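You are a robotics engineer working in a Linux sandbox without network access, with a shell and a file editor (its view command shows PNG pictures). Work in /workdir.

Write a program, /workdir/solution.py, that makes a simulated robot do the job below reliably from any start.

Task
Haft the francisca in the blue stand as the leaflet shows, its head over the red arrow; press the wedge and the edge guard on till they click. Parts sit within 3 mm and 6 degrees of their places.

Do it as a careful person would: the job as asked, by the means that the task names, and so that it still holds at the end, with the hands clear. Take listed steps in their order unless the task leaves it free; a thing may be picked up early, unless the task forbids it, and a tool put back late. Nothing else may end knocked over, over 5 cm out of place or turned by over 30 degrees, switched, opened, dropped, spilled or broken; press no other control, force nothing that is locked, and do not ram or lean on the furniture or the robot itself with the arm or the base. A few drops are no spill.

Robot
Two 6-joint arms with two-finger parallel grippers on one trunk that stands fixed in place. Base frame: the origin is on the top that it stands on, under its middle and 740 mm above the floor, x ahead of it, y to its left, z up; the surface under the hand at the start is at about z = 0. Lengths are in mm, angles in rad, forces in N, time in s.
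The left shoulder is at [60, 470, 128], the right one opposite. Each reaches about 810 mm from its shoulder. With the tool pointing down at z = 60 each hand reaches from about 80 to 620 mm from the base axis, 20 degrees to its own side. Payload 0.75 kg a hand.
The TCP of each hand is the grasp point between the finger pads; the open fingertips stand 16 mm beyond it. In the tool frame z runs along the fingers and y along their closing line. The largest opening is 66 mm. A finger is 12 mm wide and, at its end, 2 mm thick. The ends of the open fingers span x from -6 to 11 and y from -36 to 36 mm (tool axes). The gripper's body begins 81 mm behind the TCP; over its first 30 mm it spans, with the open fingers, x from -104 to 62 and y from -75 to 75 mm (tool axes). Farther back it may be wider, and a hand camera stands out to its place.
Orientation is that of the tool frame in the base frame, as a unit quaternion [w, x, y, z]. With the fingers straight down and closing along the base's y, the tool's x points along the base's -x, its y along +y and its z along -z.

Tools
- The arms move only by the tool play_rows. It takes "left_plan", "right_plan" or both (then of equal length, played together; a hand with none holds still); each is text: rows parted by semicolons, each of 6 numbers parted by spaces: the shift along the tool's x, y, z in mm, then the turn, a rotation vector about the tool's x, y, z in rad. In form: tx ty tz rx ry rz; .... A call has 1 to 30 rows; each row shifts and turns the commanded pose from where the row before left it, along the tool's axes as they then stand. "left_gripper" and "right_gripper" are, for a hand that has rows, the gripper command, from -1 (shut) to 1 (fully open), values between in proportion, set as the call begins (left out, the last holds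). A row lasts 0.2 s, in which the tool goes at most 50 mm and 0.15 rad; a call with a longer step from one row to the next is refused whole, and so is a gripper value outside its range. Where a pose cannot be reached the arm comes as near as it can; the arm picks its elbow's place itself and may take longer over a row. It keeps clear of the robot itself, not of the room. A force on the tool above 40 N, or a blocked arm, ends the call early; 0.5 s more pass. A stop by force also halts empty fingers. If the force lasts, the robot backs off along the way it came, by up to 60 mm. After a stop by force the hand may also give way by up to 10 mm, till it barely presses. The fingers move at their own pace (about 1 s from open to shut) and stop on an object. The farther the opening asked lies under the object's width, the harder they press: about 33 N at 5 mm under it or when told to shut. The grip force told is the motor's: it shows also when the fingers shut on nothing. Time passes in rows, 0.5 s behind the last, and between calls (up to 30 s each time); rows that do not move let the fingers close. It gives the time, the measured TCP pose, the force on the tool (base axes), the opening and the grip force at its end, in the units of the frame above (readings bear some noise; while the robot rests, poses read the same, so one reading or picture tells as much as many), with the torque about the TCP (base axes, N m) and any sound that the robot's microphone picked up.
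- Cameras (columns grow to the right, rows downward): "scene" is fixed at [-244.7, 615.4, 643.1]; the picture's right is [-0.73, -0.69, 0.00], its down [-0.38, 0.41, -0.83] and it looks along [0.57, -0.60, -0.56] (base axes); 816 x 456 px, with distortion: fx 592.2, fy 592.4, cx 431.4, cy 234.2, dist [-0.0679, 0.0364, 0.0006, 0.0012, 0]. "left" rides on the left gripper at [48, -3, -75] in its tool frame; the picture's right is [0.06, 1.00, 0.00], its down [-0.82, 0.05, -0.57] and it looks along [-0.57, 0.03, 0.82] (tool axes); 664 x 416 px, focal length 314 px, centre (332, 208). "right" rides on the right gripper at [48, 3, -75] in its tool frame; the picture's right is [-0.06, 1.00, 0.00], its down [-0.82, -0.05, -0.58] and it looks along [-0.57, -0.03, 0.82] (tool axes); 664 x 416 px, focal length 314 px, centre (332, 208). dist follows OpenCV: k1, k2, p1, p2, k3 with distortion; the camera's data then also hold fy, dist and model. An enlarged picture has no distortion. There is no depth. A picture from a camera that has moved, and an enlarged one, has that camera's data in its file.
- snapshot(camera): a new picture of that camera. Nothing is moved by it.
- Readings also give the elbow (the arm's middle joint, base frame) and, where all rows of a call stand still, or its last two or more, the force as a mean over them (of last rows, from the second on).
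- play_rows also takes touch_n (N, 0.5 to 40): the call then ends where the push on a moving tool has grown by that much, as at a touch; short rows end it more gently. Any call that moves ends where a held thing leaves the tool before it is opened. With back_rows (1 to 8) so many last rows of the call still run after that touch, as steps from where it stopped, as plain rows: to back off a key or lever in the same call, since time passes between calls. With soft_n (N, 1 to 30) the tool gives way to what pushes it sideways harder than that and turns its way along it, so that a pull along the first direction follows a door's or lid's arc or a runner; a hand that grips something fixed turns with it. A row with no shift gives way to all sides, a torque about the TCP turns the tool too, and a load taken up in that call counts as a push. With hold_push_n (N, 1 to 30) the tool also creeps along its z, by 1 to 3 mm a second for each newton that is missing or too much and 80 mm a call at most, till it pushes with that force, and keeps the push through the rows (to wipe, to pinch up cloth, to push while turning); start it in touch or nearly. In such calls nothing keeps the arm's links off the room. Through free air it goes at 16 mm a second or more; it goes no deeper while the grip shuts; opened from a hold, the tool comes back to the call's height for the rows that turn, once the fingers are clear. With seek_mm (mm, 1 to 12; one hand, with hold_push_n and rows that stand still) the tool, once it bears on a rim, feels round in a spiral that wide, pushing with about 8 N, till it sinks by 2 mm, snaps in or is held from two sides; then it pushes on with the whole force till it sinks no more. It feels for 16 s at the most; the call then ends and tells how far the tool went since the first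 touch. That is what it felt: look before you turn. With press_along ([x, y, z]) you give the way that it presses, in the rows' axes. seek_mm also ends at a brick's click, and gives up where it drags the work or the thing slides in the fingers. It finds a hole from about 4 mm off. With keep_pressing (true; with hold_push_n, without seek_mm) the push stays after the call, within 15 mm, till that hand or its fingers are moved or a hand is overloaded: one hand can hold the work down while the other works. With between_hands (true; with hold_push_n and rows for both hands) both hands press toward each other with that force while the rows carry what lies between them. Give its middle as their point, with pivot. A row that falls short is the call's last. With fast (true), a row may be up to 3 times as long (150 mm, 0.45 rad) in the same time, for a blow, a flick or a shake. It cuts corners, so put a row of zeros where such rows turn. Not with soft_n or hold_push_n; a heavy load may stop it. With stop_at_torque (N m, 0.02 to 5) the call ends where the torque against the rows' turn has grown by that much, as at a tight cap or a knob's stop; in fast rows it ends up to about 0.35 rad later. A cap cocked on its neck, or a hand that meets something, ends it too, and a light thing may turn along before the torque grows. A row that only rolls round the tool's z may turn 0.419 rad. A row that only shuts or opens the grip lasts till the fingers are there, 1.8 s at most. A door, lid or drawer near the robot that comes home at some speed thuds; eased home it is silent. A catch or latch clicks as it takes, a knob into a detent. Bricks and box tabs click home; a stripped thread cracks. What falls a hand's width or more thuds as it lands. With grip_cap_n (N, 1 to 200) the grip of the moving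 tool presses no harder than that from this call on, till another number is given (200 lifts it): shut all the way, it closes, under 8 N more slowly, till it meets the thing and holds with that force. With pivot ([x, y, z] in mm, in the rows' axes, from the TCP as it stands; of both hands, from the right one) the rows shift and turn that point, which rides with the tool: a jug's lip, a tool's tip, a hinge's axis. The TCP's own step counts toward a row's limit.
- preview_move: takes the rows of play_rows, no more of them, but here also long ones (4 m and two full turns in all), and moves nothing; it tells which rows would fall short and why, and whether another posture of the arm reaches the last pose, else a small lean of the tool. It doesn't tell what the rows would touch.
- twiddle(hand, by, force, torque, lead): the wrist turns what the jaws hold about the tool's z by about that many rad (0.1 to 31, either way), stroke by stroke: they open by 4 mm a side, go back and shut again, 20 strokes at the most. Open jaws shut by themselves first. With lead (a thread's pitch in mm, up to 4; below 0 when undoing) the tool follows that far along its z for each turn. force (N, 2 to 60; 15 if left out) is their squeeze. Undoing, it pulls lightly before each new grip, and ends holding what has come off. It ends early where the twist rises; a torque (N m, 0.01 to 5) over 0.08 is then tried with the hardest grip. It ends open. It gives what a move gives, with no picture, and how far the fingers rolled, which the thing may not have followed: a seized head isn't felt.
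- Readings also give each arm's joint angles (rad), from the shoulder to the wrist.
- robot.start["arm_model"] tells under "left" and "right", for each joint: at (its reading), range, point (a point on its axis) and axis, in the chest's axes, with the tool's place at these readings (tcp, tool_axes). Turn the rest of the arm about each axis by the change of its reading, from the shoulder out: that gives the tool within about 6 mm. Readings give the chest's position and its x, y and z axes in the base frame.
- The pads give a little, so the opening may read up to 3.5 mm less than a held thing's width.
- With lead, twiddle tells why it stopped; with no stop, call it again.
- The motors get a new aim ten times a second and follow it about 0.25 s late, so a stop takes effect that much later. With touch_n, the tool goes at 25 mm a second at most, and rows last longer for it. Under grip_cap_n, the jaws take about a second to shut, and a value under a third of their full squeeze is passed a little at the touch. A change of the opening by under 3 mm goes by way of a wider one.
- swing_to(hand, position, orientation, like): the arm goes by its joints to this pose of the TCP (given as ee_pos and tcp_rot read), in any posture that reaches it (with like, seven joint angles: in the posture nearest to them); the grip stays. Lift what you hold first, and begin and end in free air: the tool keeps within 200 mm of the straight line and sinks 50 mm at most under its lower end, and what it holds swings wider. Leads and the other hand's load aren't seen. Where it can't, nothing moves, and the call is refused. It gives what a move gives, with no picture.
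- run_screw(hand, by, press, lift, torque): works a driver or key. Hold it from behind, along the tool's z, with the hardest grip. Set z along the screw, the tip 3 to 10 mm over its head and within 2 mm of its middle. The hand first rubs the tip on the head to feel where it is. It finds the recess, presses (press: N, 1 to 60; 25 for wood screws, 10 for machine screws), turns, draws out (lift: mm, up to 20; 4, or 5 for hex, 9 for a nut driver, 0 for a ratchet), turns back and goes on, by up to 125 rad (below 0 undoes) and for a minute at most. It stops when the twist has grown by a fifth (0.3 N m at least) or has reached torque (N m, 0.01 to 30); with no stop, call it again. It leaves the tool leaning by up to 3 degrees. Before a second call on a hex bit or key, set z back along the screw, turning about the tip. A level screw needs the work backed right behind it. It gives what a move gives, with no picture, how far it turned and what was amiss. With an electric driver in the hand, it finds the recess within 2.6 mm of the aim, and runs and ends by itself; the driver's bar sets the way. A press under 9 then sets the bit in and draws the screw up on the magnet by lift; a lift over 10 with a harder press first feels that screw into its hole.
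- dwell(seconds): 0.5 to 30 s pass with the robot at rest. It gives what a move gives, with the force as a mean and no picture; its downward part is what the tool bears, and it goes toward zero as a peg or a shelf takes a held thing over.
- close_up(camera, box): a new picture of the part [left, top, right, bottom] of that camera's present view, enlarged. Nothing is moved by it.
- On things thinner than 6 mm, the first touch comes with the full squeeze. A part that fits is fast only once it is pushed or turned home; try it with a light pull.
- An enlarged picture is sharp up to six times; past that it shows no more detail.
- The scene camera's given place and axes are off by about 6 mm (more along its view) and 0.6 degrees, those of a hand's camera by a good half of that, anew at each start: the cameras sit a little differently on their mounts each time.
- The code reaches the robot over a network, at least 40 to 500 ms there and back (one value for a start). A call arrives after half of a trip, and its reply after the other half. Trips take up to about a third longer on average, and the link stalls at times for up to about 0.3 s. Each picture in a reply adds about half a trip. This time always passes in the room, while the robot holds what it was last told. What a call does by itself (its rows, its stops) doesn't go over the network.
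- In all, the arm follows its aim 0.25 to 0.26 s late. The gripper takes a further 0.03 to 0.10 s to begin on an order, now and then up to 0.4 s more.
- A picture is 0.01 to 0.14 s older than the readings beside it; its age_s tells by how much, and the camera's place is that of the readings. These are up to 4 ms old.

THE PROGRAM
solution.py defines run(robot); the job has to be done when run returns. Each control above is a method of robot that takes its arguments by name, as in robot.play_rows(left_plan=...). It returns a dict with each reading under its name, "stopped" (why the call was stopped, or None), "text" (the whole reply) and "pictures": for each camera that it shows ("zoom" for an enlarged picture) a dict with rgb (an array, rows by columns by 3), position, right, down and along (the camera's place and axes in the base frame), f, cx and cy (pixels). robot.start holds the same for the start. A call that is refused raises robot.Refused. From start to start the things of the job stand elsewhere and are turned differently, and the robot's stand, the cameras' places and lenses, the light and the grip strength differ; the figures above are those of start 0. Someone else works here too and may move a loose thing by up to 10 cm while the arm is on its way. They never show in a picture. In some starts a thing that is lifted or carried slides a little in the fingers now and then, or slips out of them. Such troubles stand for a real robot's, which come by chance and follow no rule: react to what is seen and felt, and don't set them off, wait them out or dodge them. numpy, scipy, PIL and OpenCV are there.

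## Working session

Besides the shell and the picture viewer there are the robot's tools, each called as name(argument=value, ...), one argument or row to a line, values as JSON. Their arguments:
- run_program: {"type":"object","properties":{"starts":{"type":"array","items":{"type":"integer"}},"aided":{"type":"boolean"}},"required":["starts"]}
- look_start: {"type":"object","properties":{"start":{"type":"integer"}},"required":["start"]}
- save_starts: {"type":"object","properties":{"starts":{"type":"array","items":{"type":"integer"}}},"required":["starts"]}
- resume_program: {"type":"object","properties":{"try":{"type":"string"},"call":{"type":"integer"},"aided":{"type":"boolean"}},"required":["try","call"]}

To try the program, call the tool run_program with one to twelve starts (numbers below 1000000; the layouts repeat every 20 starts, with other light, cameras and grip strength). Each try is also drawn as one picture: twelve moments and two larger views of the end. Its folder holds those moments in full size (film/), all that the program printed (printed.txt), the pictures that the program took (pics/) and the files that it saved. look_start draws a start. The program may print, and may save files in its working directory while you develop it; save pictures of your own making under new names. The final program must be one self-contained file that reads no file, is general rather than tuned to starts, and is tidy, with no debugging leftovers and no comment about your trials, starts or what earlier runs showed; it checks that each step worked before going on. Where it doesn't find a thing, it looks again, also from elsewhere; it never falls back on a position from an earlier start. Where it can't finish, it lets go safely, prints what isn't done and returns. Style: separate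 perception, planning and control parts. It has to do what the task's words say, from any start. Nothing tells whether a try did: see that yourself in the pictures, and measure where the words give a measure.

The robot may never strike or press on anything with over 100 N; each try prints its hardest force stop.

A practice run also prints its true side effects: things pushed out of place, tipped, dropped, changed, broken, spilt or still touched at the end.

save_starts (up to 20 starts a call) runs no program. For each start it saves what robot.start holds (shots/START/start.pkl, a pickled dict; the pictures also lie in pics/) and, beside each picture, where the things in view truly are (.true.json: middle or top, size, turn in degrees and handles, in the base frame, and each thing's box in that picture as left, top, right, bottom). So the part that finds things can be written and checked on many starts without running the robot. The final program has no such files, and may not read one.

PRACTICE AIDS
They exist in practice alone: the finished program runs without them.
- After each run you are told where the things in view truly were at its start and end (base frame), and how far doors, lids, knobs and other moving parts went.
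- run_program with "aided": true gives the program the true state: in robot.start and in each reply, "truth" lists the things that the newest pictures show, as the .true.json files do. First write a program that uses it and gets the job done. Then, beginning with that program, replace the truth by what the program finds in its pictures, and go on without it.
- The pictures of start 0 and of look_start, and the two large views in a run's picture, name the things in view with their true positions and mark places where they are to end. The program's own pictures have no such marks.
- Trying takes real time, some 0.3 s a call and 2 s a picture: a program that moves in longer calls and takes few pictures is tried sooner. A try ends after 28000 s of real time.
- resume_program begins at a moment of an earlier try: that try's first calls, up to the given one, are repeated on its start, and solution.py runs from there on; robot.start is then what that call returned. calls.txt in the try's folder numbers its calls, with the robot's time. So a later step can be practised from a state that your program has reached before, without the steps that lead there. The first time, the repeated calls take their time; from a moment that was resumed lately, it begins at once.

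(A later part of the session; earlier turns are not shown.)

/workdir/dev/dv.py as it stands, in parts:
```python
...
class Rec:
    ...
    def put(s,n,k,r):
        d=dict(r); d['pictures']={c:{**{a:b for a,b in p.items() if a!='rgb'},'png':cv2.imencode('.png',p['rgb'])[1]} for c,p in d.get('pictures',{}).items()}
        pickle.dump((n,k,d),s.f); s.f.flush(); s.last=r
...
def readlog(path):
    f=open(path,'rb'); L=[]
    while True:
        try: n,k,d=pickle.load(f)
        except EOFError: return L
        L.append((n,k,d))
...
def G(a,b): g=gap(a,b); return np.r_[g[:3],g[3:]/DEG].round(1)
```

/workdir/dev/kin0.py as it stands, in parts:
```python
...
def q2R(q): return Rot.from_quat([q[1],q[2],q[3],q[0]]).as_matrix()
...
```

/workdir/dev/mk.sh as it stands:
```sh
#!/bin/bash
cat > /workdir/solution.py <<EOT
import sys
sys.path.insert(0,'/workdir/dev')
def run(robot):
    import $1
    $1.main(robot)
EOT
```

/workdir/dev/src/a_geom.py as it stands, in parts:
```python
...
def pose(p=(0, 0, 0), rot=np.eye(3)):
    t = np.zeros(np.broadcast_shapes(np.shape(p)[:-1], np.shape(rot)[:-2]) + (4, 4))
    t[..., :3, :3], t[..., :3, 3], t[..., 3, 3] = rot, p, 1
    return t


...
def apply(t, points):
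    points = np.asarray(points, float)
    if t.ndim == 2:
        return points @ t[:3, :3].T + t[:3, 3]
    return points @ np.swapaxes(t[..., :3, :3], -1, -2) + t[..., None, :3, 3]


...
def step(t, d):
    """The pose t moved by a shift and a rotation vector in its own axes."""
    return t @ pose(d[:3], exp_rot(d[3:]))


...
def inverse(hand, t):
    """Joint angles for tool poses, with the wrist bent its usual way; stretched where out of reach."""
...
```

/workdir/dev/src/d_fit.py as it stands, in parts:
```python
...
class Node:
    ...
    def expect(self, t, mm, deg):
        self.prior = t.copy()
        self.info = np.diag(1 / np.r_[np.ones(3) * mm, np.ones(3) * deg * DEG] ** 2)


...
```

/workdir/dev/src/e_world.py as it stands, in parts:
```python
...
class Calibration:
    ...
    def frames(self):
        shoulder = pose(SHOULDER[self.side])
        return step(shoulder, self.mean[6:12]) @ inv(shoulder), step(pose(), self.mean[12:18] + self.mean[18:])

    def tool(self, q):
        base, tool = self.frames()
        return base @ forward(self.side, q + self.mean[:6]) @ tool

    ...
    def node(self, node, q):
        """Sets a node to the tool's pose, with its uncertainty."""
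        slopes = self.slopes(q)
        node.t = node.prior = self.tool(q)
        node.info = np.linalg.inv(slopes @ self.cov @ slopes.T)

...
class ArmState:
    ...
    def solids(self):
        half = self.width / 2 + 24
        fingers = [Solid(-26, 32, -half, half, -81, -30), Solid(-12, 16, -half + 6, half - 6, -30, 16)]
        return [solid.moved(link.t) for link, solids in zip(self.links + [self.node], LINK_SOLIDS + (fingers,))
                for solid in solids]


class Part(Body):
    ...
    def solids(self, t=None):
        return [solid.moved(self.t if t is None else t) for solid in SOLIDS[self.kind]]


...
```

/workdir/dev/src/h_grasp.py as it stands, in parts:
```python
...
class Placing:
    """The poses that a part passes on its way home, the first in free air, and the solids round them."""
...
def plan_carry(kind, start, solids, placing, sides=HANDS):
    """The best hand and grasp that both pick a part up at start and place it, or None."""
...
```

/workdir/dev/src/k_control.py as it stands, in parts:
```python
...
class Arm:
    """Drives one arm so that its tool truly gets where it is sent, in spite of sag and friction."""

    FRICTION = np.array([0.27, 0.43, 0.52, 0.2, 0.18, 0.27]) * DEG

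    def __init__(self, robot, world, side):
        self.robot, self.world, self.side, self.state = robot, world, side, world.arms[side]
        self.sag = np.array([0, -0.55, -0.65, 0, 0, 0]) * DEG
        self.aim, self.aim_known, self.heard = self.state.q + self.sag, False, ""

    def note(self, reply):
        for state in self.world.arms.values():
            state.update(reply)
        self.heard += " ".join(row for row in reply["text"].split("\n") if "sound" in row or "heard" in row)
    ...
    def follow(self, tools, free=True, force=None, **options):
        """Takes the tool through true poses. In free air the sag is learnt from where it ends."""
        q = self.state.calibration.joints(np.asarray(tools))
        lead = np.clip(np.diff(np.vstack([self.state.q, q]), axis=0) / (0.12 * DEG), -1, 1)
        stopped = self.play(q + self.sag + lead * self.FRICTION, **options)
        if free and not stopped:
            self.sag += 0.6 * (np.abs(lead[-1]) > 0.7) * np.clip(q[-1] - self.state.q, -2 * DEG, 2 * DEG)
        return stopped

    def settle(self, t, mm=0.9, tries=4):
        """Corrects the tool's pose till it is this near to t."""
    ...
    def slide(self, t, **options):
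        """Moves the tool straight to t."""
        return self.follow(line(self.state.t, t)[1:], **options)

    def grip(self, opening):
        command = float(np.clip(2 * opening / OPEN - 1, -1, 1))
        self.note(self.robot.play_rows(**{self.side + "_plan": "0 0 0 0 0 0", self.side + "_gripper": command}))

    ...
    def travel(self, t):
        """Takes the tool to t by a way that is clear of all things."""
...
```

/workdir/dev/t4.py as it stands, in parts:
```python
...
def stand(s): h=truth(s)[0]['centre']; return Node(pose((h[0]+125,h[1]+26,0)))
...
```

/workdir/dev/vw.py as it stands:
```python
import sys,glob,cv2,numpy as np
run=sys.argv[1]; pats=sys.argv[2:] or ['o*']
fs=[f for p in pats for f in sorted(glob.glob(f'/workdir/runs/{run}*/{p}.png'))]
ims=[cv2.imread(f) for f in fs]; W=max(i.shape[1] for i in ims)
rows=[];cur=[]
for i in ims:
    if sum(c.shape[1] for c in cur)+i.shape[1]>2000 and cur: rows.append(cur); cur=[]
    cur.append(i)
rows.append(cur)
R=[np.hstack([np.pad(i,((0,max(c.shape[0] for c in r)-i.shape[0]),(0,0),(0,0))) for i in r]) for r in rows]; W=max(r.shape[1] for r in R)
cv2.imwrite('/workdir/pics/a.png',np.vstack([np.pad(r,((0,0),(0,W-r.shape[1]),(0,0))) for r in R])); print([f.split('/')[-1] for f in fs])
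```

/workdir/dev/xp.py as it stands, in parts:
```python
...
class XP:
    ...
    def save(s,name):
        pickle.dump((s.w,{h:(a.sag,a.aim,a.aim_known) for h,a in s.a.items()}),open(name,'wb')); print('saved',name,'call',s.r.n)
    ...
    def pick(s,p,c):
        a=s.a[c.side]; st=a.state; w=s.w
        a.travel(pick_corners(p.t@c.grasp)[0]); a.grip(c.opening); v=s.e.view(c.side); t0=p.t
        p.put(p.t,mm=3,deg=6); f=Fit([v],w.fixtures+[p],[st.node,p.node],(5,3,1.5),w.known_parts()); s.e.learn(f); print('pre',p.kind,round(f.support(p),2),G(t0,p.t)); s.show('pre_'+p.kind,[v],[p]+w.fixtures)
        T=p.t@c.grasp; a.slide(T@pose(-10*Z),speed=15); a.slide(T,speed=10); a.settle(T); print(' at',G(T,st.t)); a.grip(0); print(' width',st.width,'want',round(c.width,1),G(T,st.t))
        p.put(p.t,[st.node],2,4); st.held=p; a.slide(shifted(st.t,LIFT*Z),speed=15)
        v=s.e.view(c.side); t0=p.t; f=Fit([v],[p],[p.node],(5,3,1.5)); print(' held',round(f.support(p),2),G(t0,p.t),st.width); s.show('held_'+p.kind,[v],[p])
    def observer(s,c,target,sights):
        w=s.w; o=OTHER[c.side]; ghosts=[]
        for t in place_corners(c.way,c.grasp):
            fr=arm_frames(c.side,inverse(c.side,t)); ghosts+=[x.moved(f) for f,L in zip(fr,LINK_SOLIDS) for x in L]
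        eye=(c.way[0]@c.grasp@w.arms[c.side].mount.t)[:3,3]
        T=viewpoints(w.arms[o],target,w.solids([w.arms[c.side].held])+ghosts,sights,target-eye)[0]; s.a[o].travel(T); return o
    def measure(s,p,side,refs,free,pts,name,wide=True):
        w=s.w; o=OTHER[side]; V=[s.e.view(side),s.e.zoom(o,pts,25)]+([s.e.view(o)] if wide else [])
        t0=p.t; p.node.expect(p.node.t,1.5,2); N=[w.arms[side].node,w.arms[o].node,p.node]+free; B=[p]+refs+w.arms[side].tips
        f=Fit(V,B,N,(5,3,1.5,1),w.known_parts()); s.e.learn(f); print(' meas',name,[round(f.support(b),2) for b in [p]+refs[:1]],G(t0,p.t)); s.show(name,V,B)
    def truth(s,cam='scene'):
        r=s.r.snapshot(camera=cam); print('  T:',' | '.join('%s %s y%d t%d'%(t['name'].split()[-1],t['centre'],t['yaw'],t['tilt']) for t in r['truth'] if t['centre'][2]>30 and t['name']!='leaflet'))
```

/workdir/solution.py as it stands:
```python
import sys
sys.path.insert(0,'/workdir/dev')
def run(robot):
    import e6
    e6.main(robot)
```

View /workdir/pics/a.png

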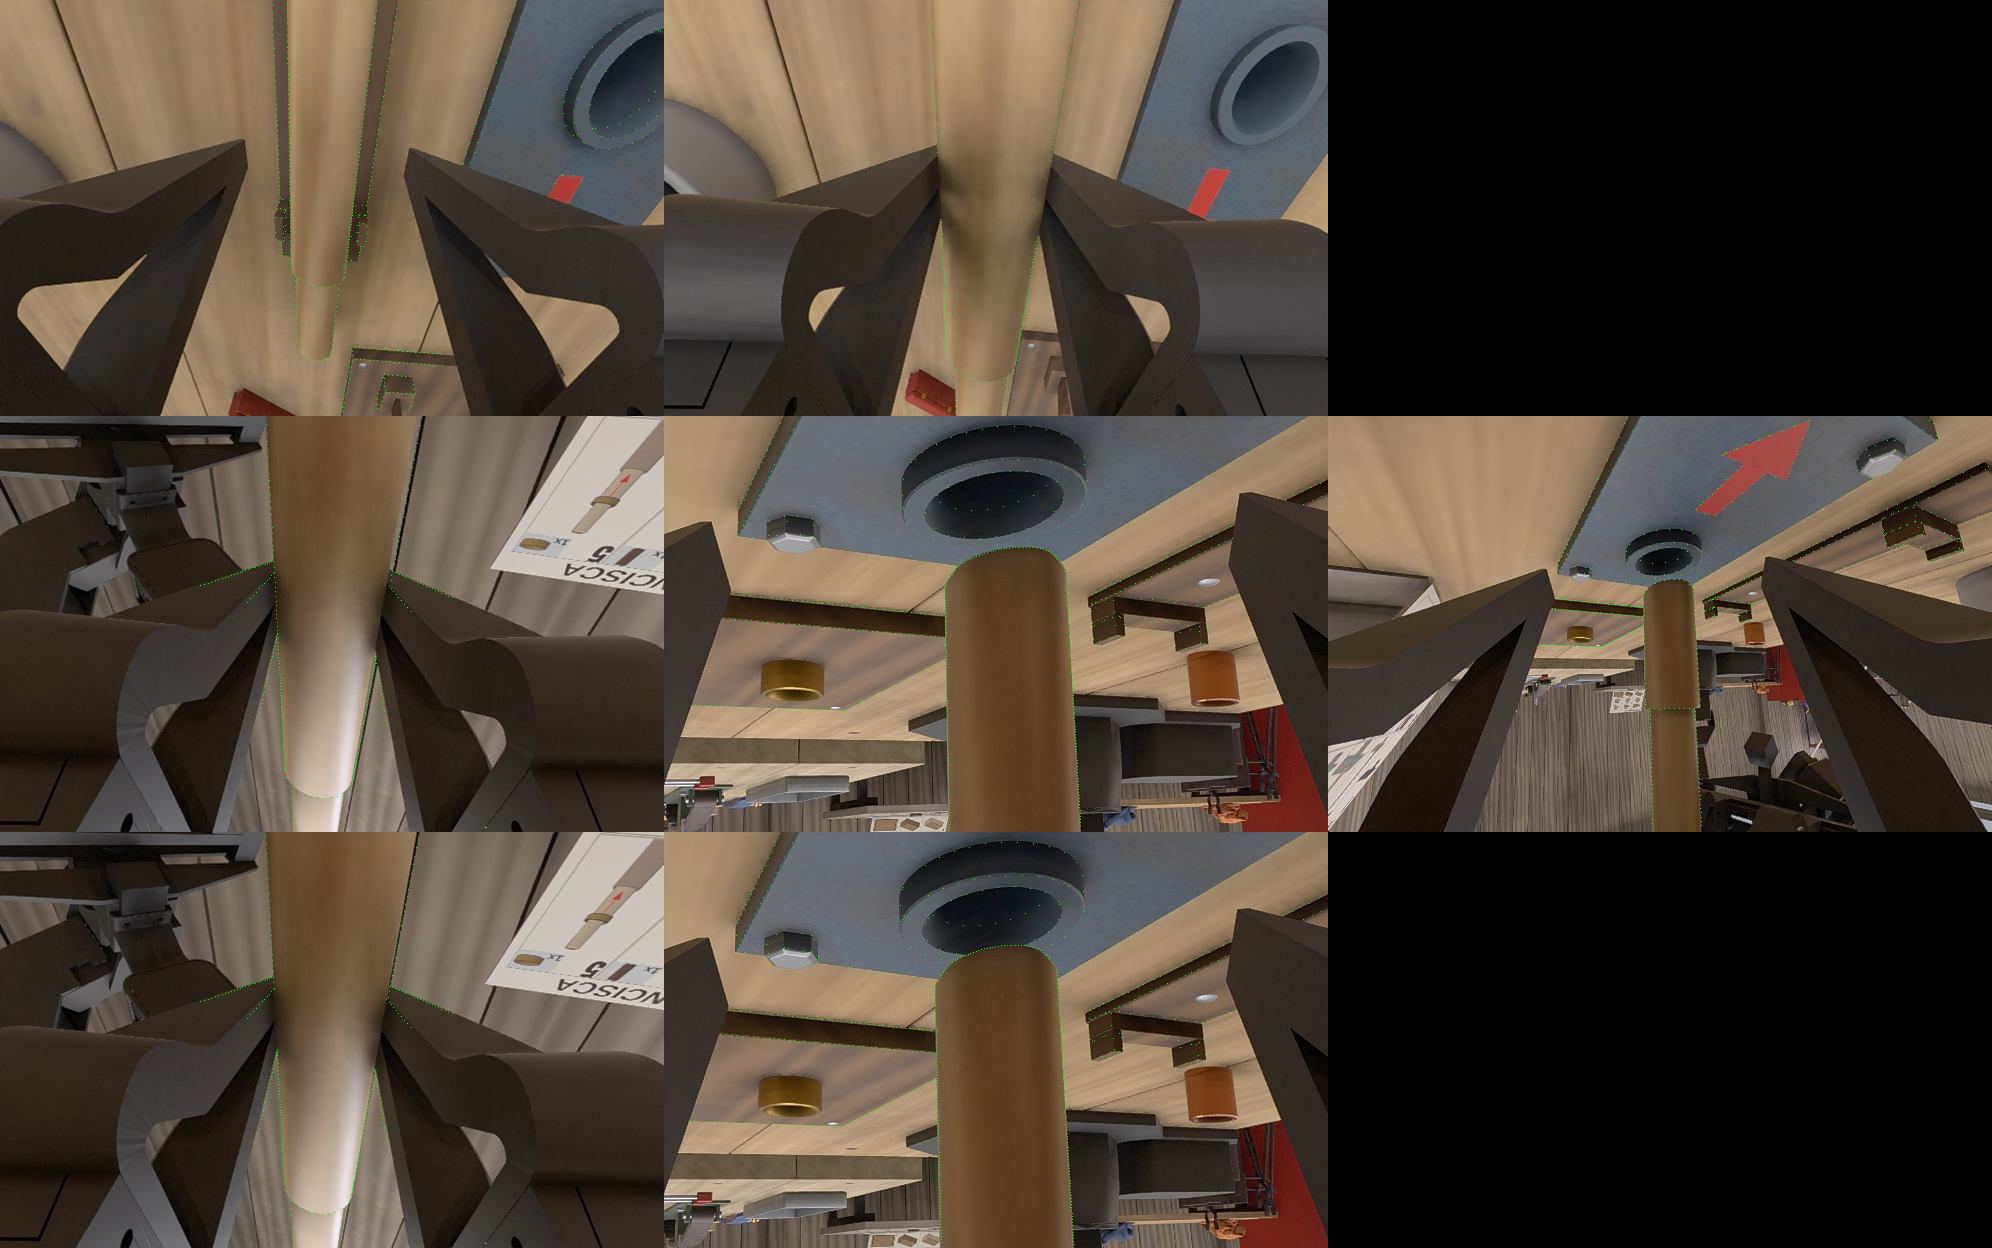

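```bash
cd /workdir/dev; cat > lag.py <<'E'
from dv import *
from kin0 import q2R
L=readlog(glob.glob(f'../runs/{sys.argv[1]}*/log.pkl')[0]); cmd={}; prev={}
for i,(n,k,r) in enumerate(L):
    if n=='swing_to': cmd[k['hand']]=pose(k['position'],q2R(k['orientation']))
    for h in HANDS:
        if n=='play_rows' and h+'_plan' in k and h in cmd:
            c0=inverse(h,cmd[h])
            for row in k[h+'_plan'].split(';'): c0=inverse(h,cmd[h]); cmd[h]=step(cmd[h],np.array(row.split(),float))
            q=inverse(h,pose(r[h+'_ee_pos'],q2R(r[h+'_tcp_rot']))); c=inverse(h,cmd[h])
            if i>=int(sys.argv[2]): print(i,h[0],'dq',((q-prev.get(h,q))/DEG).round(1),'cmd-q',((c-q)/DEG).round(2),'q',(q/DEG).round())
            prev[h]=q
E
python3 lag.py 009 20
```

```text
20 r dq [-38.3 -56.   40.4   0.   -5.1   1.9] cmd-q [-0.19 -0.35  0.04  0.05 -0.27  0.12] q [ 21. -37. 102.   2. 103.   5.]
21 l dq [ 46.9  57.4 -11.7   3.4 -34.2 -24.1] cmd-q [ 0.3  -0.25 -1.07  0.13  0.05 -0.28] q [ 71.  22.  91.  -0.  70. -20.]
22 l dq [ 0.1  0.3 -0.3 -0.1  0.1  0.1] cmd-q [ 0.25 -0.52 -0.81  0.19 -0.1  -0.35] q [ 71.  22.  90.  -0.  70. -20.]
24 l dq [-0.   2.   4.5  0.4 -6.7 -0.5] cmd-q [-0.07 -0.54  0.38  0.43 -0.63 -0.65] q [ 71.  24.  95.   0.  63. -21.]
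25 l dq [ 0.   0.7  0.9  0.6 -1.7 -0.6] cmd-q [ 0.07 -0.57  0.39  0.04 -0.79 -0.32] q [ 71.  24.  96.   1.  61. -21.]
26 l dq [-0.  -0.   0.3 -0.7 -0.8  0. ] cmd-q [-0.04 -1.55  0.2   0.17 -0.25  0.32] q [ 71.  24.  96.   0.  61. -21.]
27 l dq [-0.  -0.1 -0.1  0.3  0.4  0.2] cmd-q [ 0.   -1.61 -0.81  0.53 -0.03  0.28] q [ 71.  24.  96.   1.  61. -21.]
28 l dq [ 0.   0.  -0.3  0.2  0.1  0.2] cmd-q [ 0.06 -1.73 -0.31  0.42 -0.25 -0.16] q [ 71.  24.  96.   1.  61. -21.]
29 l dq [-0.  -0.1  0.4  0.2 -0.2 -0.3] cmd-q [ 0.08 -1.76  0.07 -0.13 -0.19 -0.17] q [ 71.  24.  96.   1.  61. -21.]
30 l dq [ 0.  -0.   0.1 -0.2  0.2  0. ] cmd-q [ 0.04 -1.76  0.02  0.05 -0.34 -0.21] q [ 71.  24.  96.   1.  61. -21.]
31 l dq [-0.  -5.4 -5.6 -0.3 11.4  1.1] cmd-q [-0.01 -1.99 -0.99  0.09 -0.07  0.04] q [ 71.  19.  91.   1.  72. -20.]
33 r dq [ 22.6  74.4 -28.4  45.3 -38.4 -96.1] cmd-q [ 0.28 -0.32 -1.05  0.82 -0.14 -0.38] q [ 44.  37.  74.  47.  65. -91.]
34 l dq [  5.4  -9.   -5.1 -63.   13.6  85.3] cmd-q [ 0.3  -1.99  0.3  -1.09 -0.26  0.75] q [ 76.  10.  85. -62.  86.  65.]
35 l dq [  3.6   2.1  33.6 -47.7 -14.9  70.7] cmd-q [ 0.18 -0.56  0.22 -0.8   0.32  0.37] q [  80.   12.  119. -110.   71.  136.]
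36 l dq [ 0.1  3.7  1.3 -2.1  1.5  4.9] cmd-q [ 0.17 -0.49  0.06 -0.65  0.41  0.15] q [  80.   16.  120. -112.   73.  141.]
40 l dq [ 0.1  1.6 -1.3  0.7  1.4  0.1] cmd-q [ 0.3  -0.62 -0.78 -0.31  0.49  0.27] q [  80.   17.  119. -112.   74.  141.]
43 l dq [-0.2 -0.2  1.3 -1.4 -0.7  1.1] cmd-q [-0.29 -1.89  0.14 -0.64  0.11  0.08] q [  80.   17.  120. -113.   73.  142.]
44 l dq [-0.  -0.3 -0.   0.  -0.1 -0.2] cmd-q [-0.14 -1.8  -0.64 -0.48  0.48 -0.38] q [  80.   17.  120. -113.   73.  142.]
45 l dq [-0.  -0.1  0.1 -0.2 -0.   0.1] cmd-q [-0.1  -1.62 -0.64 -0.4   0.56 -0.2 ] q [  80.   17.  120. -113.   73.  142.]
46 l dq [-0.   0.8  0.3 -0.4  0.6  1.3] cmd-q [ 0.01 -0.56  0.01 -0.56  0.49  0.14] q [  80.   18.  121. -113.   74.  143.]
47 l dq [ 0.1  1.3  0.  -0.3  0.7  1.2] cmd-q [ 0.01 -0.66 -0.28 -0.62  0.26  0.35] q [  80.   19.  121. -114.   75.  144.]
48 l dq [ 0.   1.1  0.2 -0.5  0.5  1.5] cmd-q [-0.05 -0.54 -0.05 -0.53  0.29  0.24] q [  80.   20.  121. -114.   75.  146.]
49 l dq [-0.1  1.1  0.2 -0.4  0.3  1.1] cmd-q [ 0.01 -0.4  -0.31 -0.43  0.48  0.48] q [  80.   21.  121. -115.   75.  147.]
50 l dq [ 0.   1.4  0.  -0.1  0.5  1.5] cmd-q [ 0.07 -0.49 -0.42 -0.57  0.51  0.25] q [  80.   22.  121. -115.   76.  149.]
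51 l dq [ 0.   1.4 -0.  -0.6  0.7  1.3] cmd-q [ 0.05 -0.58 -0.33 -0.42  0.31  0.2 ] q [  80.   24.  121. -115.   77.  150.]
52 l dq [ 0.   1.4 -0.1 -0.2  0.5  1.1] cmd-q [ 0.02 -0.7  -0.27 -0.37  0.3   0.36] q [  80.   25.  121. -116.   77.  151.]
53 l dq [ 0.   1.5  0.  -0.3  0.6  1.5] cmd-q [-0.04 -0.82 -0.28 -0.39  0.16  0.12] q [  80.   27.  121. -116.   78.  152.]
54 l dq [-0.   1.3 -0.2 -0.   0.3  0.9] cmd-q [-0.06 -0.73 -0.45 -0.57  0.29  0.38] q [  80.   28.  121. -116.   78.  153.]
55 l dq [ 0.   1.  -0.2 -0.6  1.   0.7] cmd-q [-0.04 -0.31 -0.29 -0.36 -0.15  0.84] q [  80.   29.  121. -116.   79.  154.]
56 l dq [-0.1  0.6 -0.  -0.9  1.   1. ] cmd-q [ 0.04  0.46 -0.34  0.52 -0.96  0.94] q [  80.   30.  121. -117.   80.  155.]
58 l dq [-0.   0.1 -0.1  0.1  0.2  0.1] cmd-q [-0.   -1.46 -0.21 -0.57  0.19 -0.21] q [  80.   30.  120. -117.   80.  155.]
59 l dq [-0.  -0.   0.1 -0.4  0.   0.1] cmd-q [ 0.02 -1.42 -0.33 -0.15  0.16 -0.34] q [  80.   30.  121. -118.   80.  155.]
61 l dq [ 9.5 -1.5  4.9  7.8  5.5  1.8] cmd-q [ 0.26 -1.78  0.17  0.14  0.36  0.06] q [  90.   28.  125. -110.   86.  157.]
```

```bash
cd /workdir/dev; python3 - <<'E'
s=open('src/k_control.py').read()
s=s.replace('''    FRICTION = np.array([0.27, 0.43, 0.52, 0.2, 0.18, 0.27]) * DEG

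''','')
s=s.replace("        self.sag = np.array([0, -0.55, -0.65, 0, 0, 0]) * DEG\n","        self.sag = np.array([0, -0.8, -0.5, 0, 0, 0]) * DEG\n        self.friction = np.array([0.27, 0.58, 0.6, 0.22, 0.22, 0.27]) * DEG\n")
s=s.replace("self.FRICTION","self.friction")
s=s.replace("            self.sag += 0.6 * (np.abs(lead[-1]) > 0.7) * np.clip(q[-1] - self.state.q, -2 * DEG, 2 * DEG)\n",
"""            short = (np.abs(lead[-1]) > 0.7) * np.clip(q[-1] - self.state.q, -2 * DEG, 2 * DEG)
            self.sag += short * [0.3, 0.6, 0.6, 0.4, 0.4, 0.3]
            self.friction = np.clip(self.friction + 0.08 * short * lead[-1], 0.1 * DEG, DEG)
""")
open('src/k_control.py','w').write(s)
E
cat > e7.py <<'E'
from xp import *
def slip_on(x,p,z,off=(0,0,0)):
    w=x.w; H=w.haft.t; S=w.solids([p]); lo=-p.mesh.low[2]
    c=plan_carry(p.kind,p.t,S,Placing([H@pose((0,0,322+lo)),H@pose((0,0,z))],S)); sym=inv(H@pose((0,0,z)))@c.way[-1]; print(p.kind,c.side,c.cost)
    x.pick(p,c); a=x.a[c.side]; st=a.state; tip=apply(H,(0,0,312)); sh=apply(H,(0,0,235))
    x.observer(c,(tip+sh)/2,[tip,sh]); at=lambda z,off=np.zeros(3): w.haft.t@pose(np.array([0,0,z])+off)@sym; tool=lambda t: t@inv(p.node.t)
    rel=lambda: G(at(0),p.t)
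    a.travel(tool(at(345+lo))); a.slide(tool(at(322+lo)),speed=15); a.settle(tool(at(322+lo)))
    w.haft.node.expect(w.haft.node.t,1,.5); x.measure(p,c.side,[w.haft]+w.fixtures,[w.haft.node],[tip,tip+20*Z],p.kind); print(' hover',rel(),'haft',G(w.stand.t@pose((0,0,-44),rot_z(-np.pi/2)),w.haft.t)); a.settle(tool(at(322+lo)))
    stop=a.slide(tool(at(243+lo)),speed=12,free=False); print(' down',rel(),st.force,stop)
    if z<235:
        w.haft.node.expect(w.haft.node.t,.5,.3); x.measure(p,c.side,[w.haft]+w.fixtures,[w.haft.node],[sh,sh+20*Z],p.kind,False); print(' shoulder',rel())
        a.settle(tool(at(243+lo,off))); print(' set',rel())
        for zz in (235,230,225,220): stop=a.slide(tool(at(zz+lo,off)),speed=8,free=False); print(' ',zz,rel(),st.force,stop)
    x.save('s_%s_a.pkl'%p.kind)
    stop=a.slide(tool(at(z+10)),speed=12,free=False,touch_n=15); print(' near',rel(),st.force,stop)
    stop=a.slide(tool(at(z-6)),speed=8,free=False); print(' seat',rel(),st.force,stop)
    a.slide(st.t,free=False); a.grip(c.width+10); st.held=None; p.put(at(z),w.haft.chain); a.slide(st.t@pose(-60*Z)); x.truth(); x.save('s_%s_b.pkl'%p.kind)
def main(robot):
    x=XP(robot,'/workdir/runs/009_start17/s3.pkl'); w=x.w
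    w.haft.put(w.stand.t@pose((0,0,-44),rot_z(-np.pi/2)),[w.stand],1,1)
    slip_on(x,w.rings[1],75,np.array([0,2.5,0]))
    slip_on(x,w.grip,127)
E
./mk.sh e7
```

```text
(no output)
```

resume_program(
  try="009_start17",
  call=62,
  aided=true,
)

```text
start 17: the program ran to its end; ended at 186 s after 79 calls; force stops 0; side effects: none; picture: runs/010_start17/film.png
truly, at the start (base frame, mm): short hickory haft middle [195.0, 54.0, 25.0], turned 0.0 degrees; brass grip ring middle [85.0, 136.0, 7.0], turned 163.0 degrees; leather grip middle [471.0, 25.0, 45.0], turned -91.0 degrees; brass grip ring middle [310.0, 297.0, 17.0], turned -62.0 degrees; copper collar middle [83.0, 245.0, 14.0], turned -19.0 degrees; blunt francisca head middle [350.0, -224.0, 73.0], turned 91.0 degrees; walnut wedge middle [265.0, -175.0, 32.0], turned -90.0 degrees; red leather edge guard middle [157.0, -257.0, 14.0], turned 134.0 degrees; leaflet middle [542.0, 405.0, 133.0], turned -91.0 degrees
truly, at the end (base frame, mm): short hickory haft middle [315.0, 80.0, 112.0], turned 90.0 degrees; brass grip ring middle [85.0, 136.0, 7.0], turned 163.0 degrees; leather grip middle [314.0, 80.0, 83.0], turned -87.0 degrees; brass grip ring middle [315.0, 80.0, 31.0], turned -91.0 degrees; copper collar middle [83.0, 245.0, 14.0], turned -19.0 degrees; blunt francisca head middle [350.0, -224.0, 73.0], turned 91.0 degrees; walnut wedge middle [265.0, -175.0, 32.0], turned -90.0 degrees; red leather edge guard middle [157.0, -257.0, 14.0], turned 134.0 degrees; leaflet middle [542.0, 405.0, 133.0], turned -91.0 degrees
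ring left 1.7991108943974101
pre ring 0.59 [ 0.5 -0.   0.7 -1.1 -0.1 -0.3]
 at [-0.4 -0.6  0.3  0.1 -0.2 -0. ]
 width 36.7 want 37.4 [ 0.2  0.   1.2  0.2 -0.2  0.2]
 held 0.74 [0.  0.2 0.3 2.2 0.6 0.4] 36.7
 meas ring [0.65, 0.5] [ 1.1 -0.5 -0.9 -1.6 -0.1  2.8]
 hover [  0.9   0.1 326.   -1.8   0.2   2.3] haft [-0.4 -0.1  0.3  0.2  0.1  0.7]
 down [ -0.2  -0.1 251.7   0.3  -0.1  -0.3] [ 0.4 -0.9  3.1] None
 meas ring [0.62, 0.57] [-0.3  0.2 -0.2  0.9 -0.3 -1. ]
 shoulder [ -0.7  -0.1 251.5   1.4  -0.6  -1.4]
 set [ -0.2   2.3 248.9  -0.    0.2  -0.1]
  235 [  1.    2.9 243.4   0.2  -0.3   0. ] [ 0.5 -0.2  3.4] None
  230 [  1.4   1.9 238.4  -0.   -0.1  -0.5] [ 0.  -1.4  4.3] None
  225 [  1.1   2.  233.5  -0.1  -0.1  -0.4] [-0.9 -1.5  3. ] None
  220 [  0.7   2.2 228.4  -0.   -0.2  -0.3] [ 0.3 -0.1  4. ] None
saved s_ring_a.pkl call 33
 near [ 0.9  1.1 86.6  0.1 -0.1 -0.2] [-0.1 -0.5  3.1] None
 seat [ 2.1  1.8 75.3  0.6 -0.2 -0.3] [-1.3  3.   9.6] None
  T: haft [315.0, 80.0, 112.0] y90 t0 | grip [471.0, 25.0, 45.0] y-91 t0 | ring [315.0, 80.0, 31.0] y-91 t0 | head [350.0, -224.0, 73.0] y91 t91
saved s_ring_b.pkl call 39
grip right 0.33074364765326436
pre grip 0.82 [ 1.4  1.6  0.8  0.1 -0.3 -2.5]
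 at [ 0.1 -0.5  0.4  0.2  0.  -0.4]
 width 27.9 want 29.2 [ 0.5  0.6  0.4 -0.   0.1 -0.2]
 held 0.7 [ 0.5 -0.5 -0.5 -0.  -0.2  1.7] 27.9
 meas grip [0.72, 0.67] [ 0.3  0.3  0.3 -0.1  0.3  0.5]
 hover [  0.2  -1.3 370.4   0.2   0.3   0.7] haft [-0.6 -0.5  0.  -0.2  0.3  0.8]
 down [  1.8   0.4 291.3   0.2   0.2  -0.3] [0.5 1.2 4. ] None
 meas grip [0.55, 0.64] [-0.5 -0.7  0.2  0.3 -0.2  0.5]
 shoulder [  1.4  -0.4 291.3   0.5   0.    0.2]
 set [ -0.1   0.5 286.   -0.1  -0.3   0. ]
  235 [ -0.3   0.5 280.2   0.1  -0.1   0. ] [1.  1.6 3.5] None
  230 [ -0.2   0.1 275.2   0.1   0.    0.1] [0.  0.9 2.9] None
  225 [ -0.6   0.5 270.    0.    0.1   0.2] [0.3 0.6 2.8] None
  220 [  0.3   0.4 266.3  -0.   -0.1  -0.1] [1.5 1.  4.1] None
saved s_grip_a.pkl call 73
 near [  0.8   1.7 137.9  -0.    0.1  -0.4] [0.7 1.  4.5] None
 seat [ -0.2   1.2 127.1   0.    0.5  -0.3] [ 0.  -1.4  5.2] None
  T: haft [315.0, 80.0, 112.0] y90 t0 | grip [314.0, 80.0, 83.0] y-87 t0 | ring [315.0, 80.0, 31.0] y-91 t0 | head [350.0, -224.0, 73.0] y91 t91 | wedge [265.0, -175.0, 32.0] y-90 t1
saved s_grip_b.pkl call 79
```

```bash
cd /workdir/dev; python3 vw.py 010 'o0[1-4]*' 'o08*'
```

```text
['o01_pre_ring.png', 'o02_held_ring.png', 'o03_ring.png', 'o04_ring.png', 'o08_grip.png']
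```

View /workdir/pics/a.png

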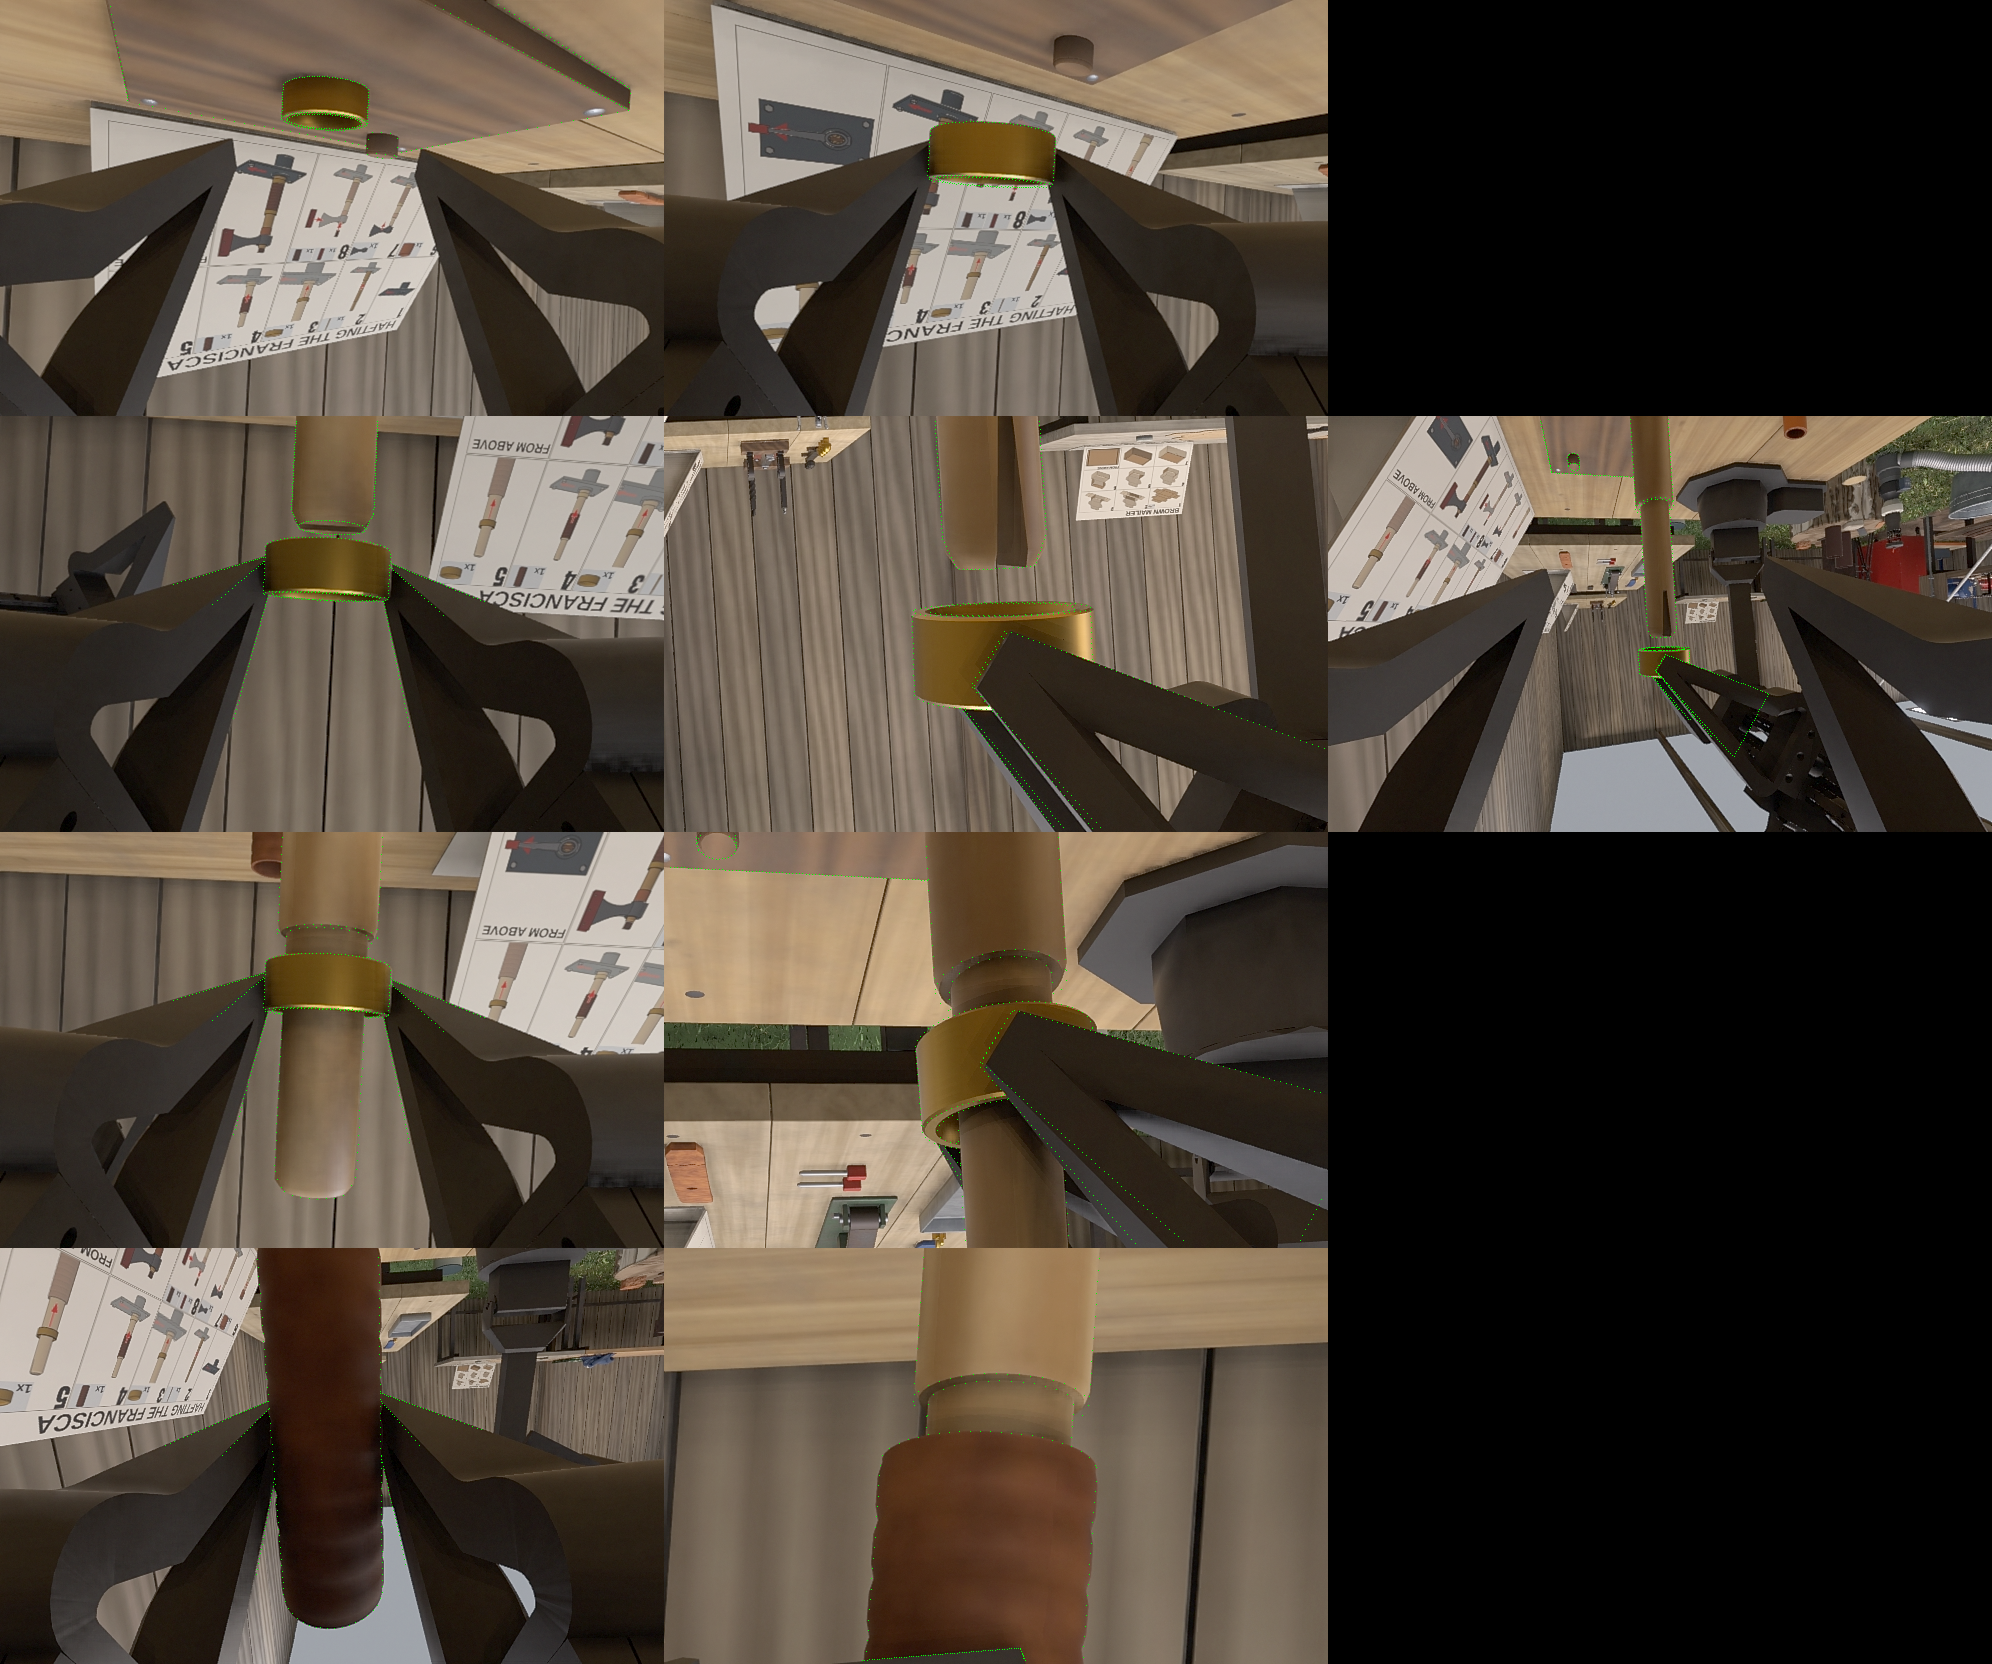

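```bash
cd /workdir; ls; ls dev dev/src runs; wc -l dev/src/*.py dev/*.py; cat dev/mk.sh
```

```text
dev
pics
runs
shots
solution.py
start0
dev:
__pycache__
bp.py
d17.pkl
dv.py
e1.py
e2.py
e3.py
e4.py
e5.py
e6.py
e7.py
ex.py
kin0.py
lag.py
lib.py
log0.py
mk.sh
mont.py
shape.py
src
t1.py
t10.py
t11.py
t12.py
t13.py
t14.py
t2.pkl
t2.py
t3.py
t4.pkl
t4.py
t5.pkl
t5.py
t6.py
t7.py
t8.py
t9.py
vw.py
xp.py

dev/src:
a_geom.py
b_mesh.py
c_models.py
d_fit.py
e_world.py
f_eyes.py
g_plan.py
h_grasp.py
k_control.py

runs:
002_start17
003_start19
003_start2
004_start17
005_start19
006_start17
007_start11
007_start17
007_start19
008_start11
008_start17
008_start19
009_start17
010_start17
   161 dev/src/a_geom.py
    69 dev/src/b_mesh.py
   154 dev/src/c_models.py
   283 dev/src/d_fit.py
   150 dev/src/e_world.py
    58 dev/src/f_eyes.py
   132 dev/src/g_plan.py
   146 dev/src/h_grasp.py
    95 dev/src/k_control.py
     7 dev/bp.py
    35 dev/dv.py
    29 dev/e1.py
    23 dev/e2.py
    33 dev/e3.py
    35 dev/e4.py
    23 dev/e5.py
    16 dev/e6.py
    23 dev/e7.py
    43 dev/ex.py
    37 dev/kin0.py
    12 dev/lag.py
    28 dev/lib.py
    11 dev/log0.py
    15 dev/mont.py
    38 dev/shape.py
    20 dev/t1.py
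    21 dev/t10.py
    15 dev/t11.py
    12 dev/t12.py
    10 dev/t13.py
    15 dev/t14.py
    27 dev/t2.py
    10 dev/t3.py
    30 dev/t4.py
    53 dev/t5.py
    25 dev/t6.py
    28 dev/t7.py
    21 dev/t8.py
    30 dev/t9.py
    11 dev/vw.py
    47 dev/xp.py
  2031 total
#!/bin/bash
cat > /workdir/solution.py <<EOT
import sys
sys.path.insert(0,'/workdir/dev')
def run(robot):
    import $1
    $1.main(robot)
EOT
```

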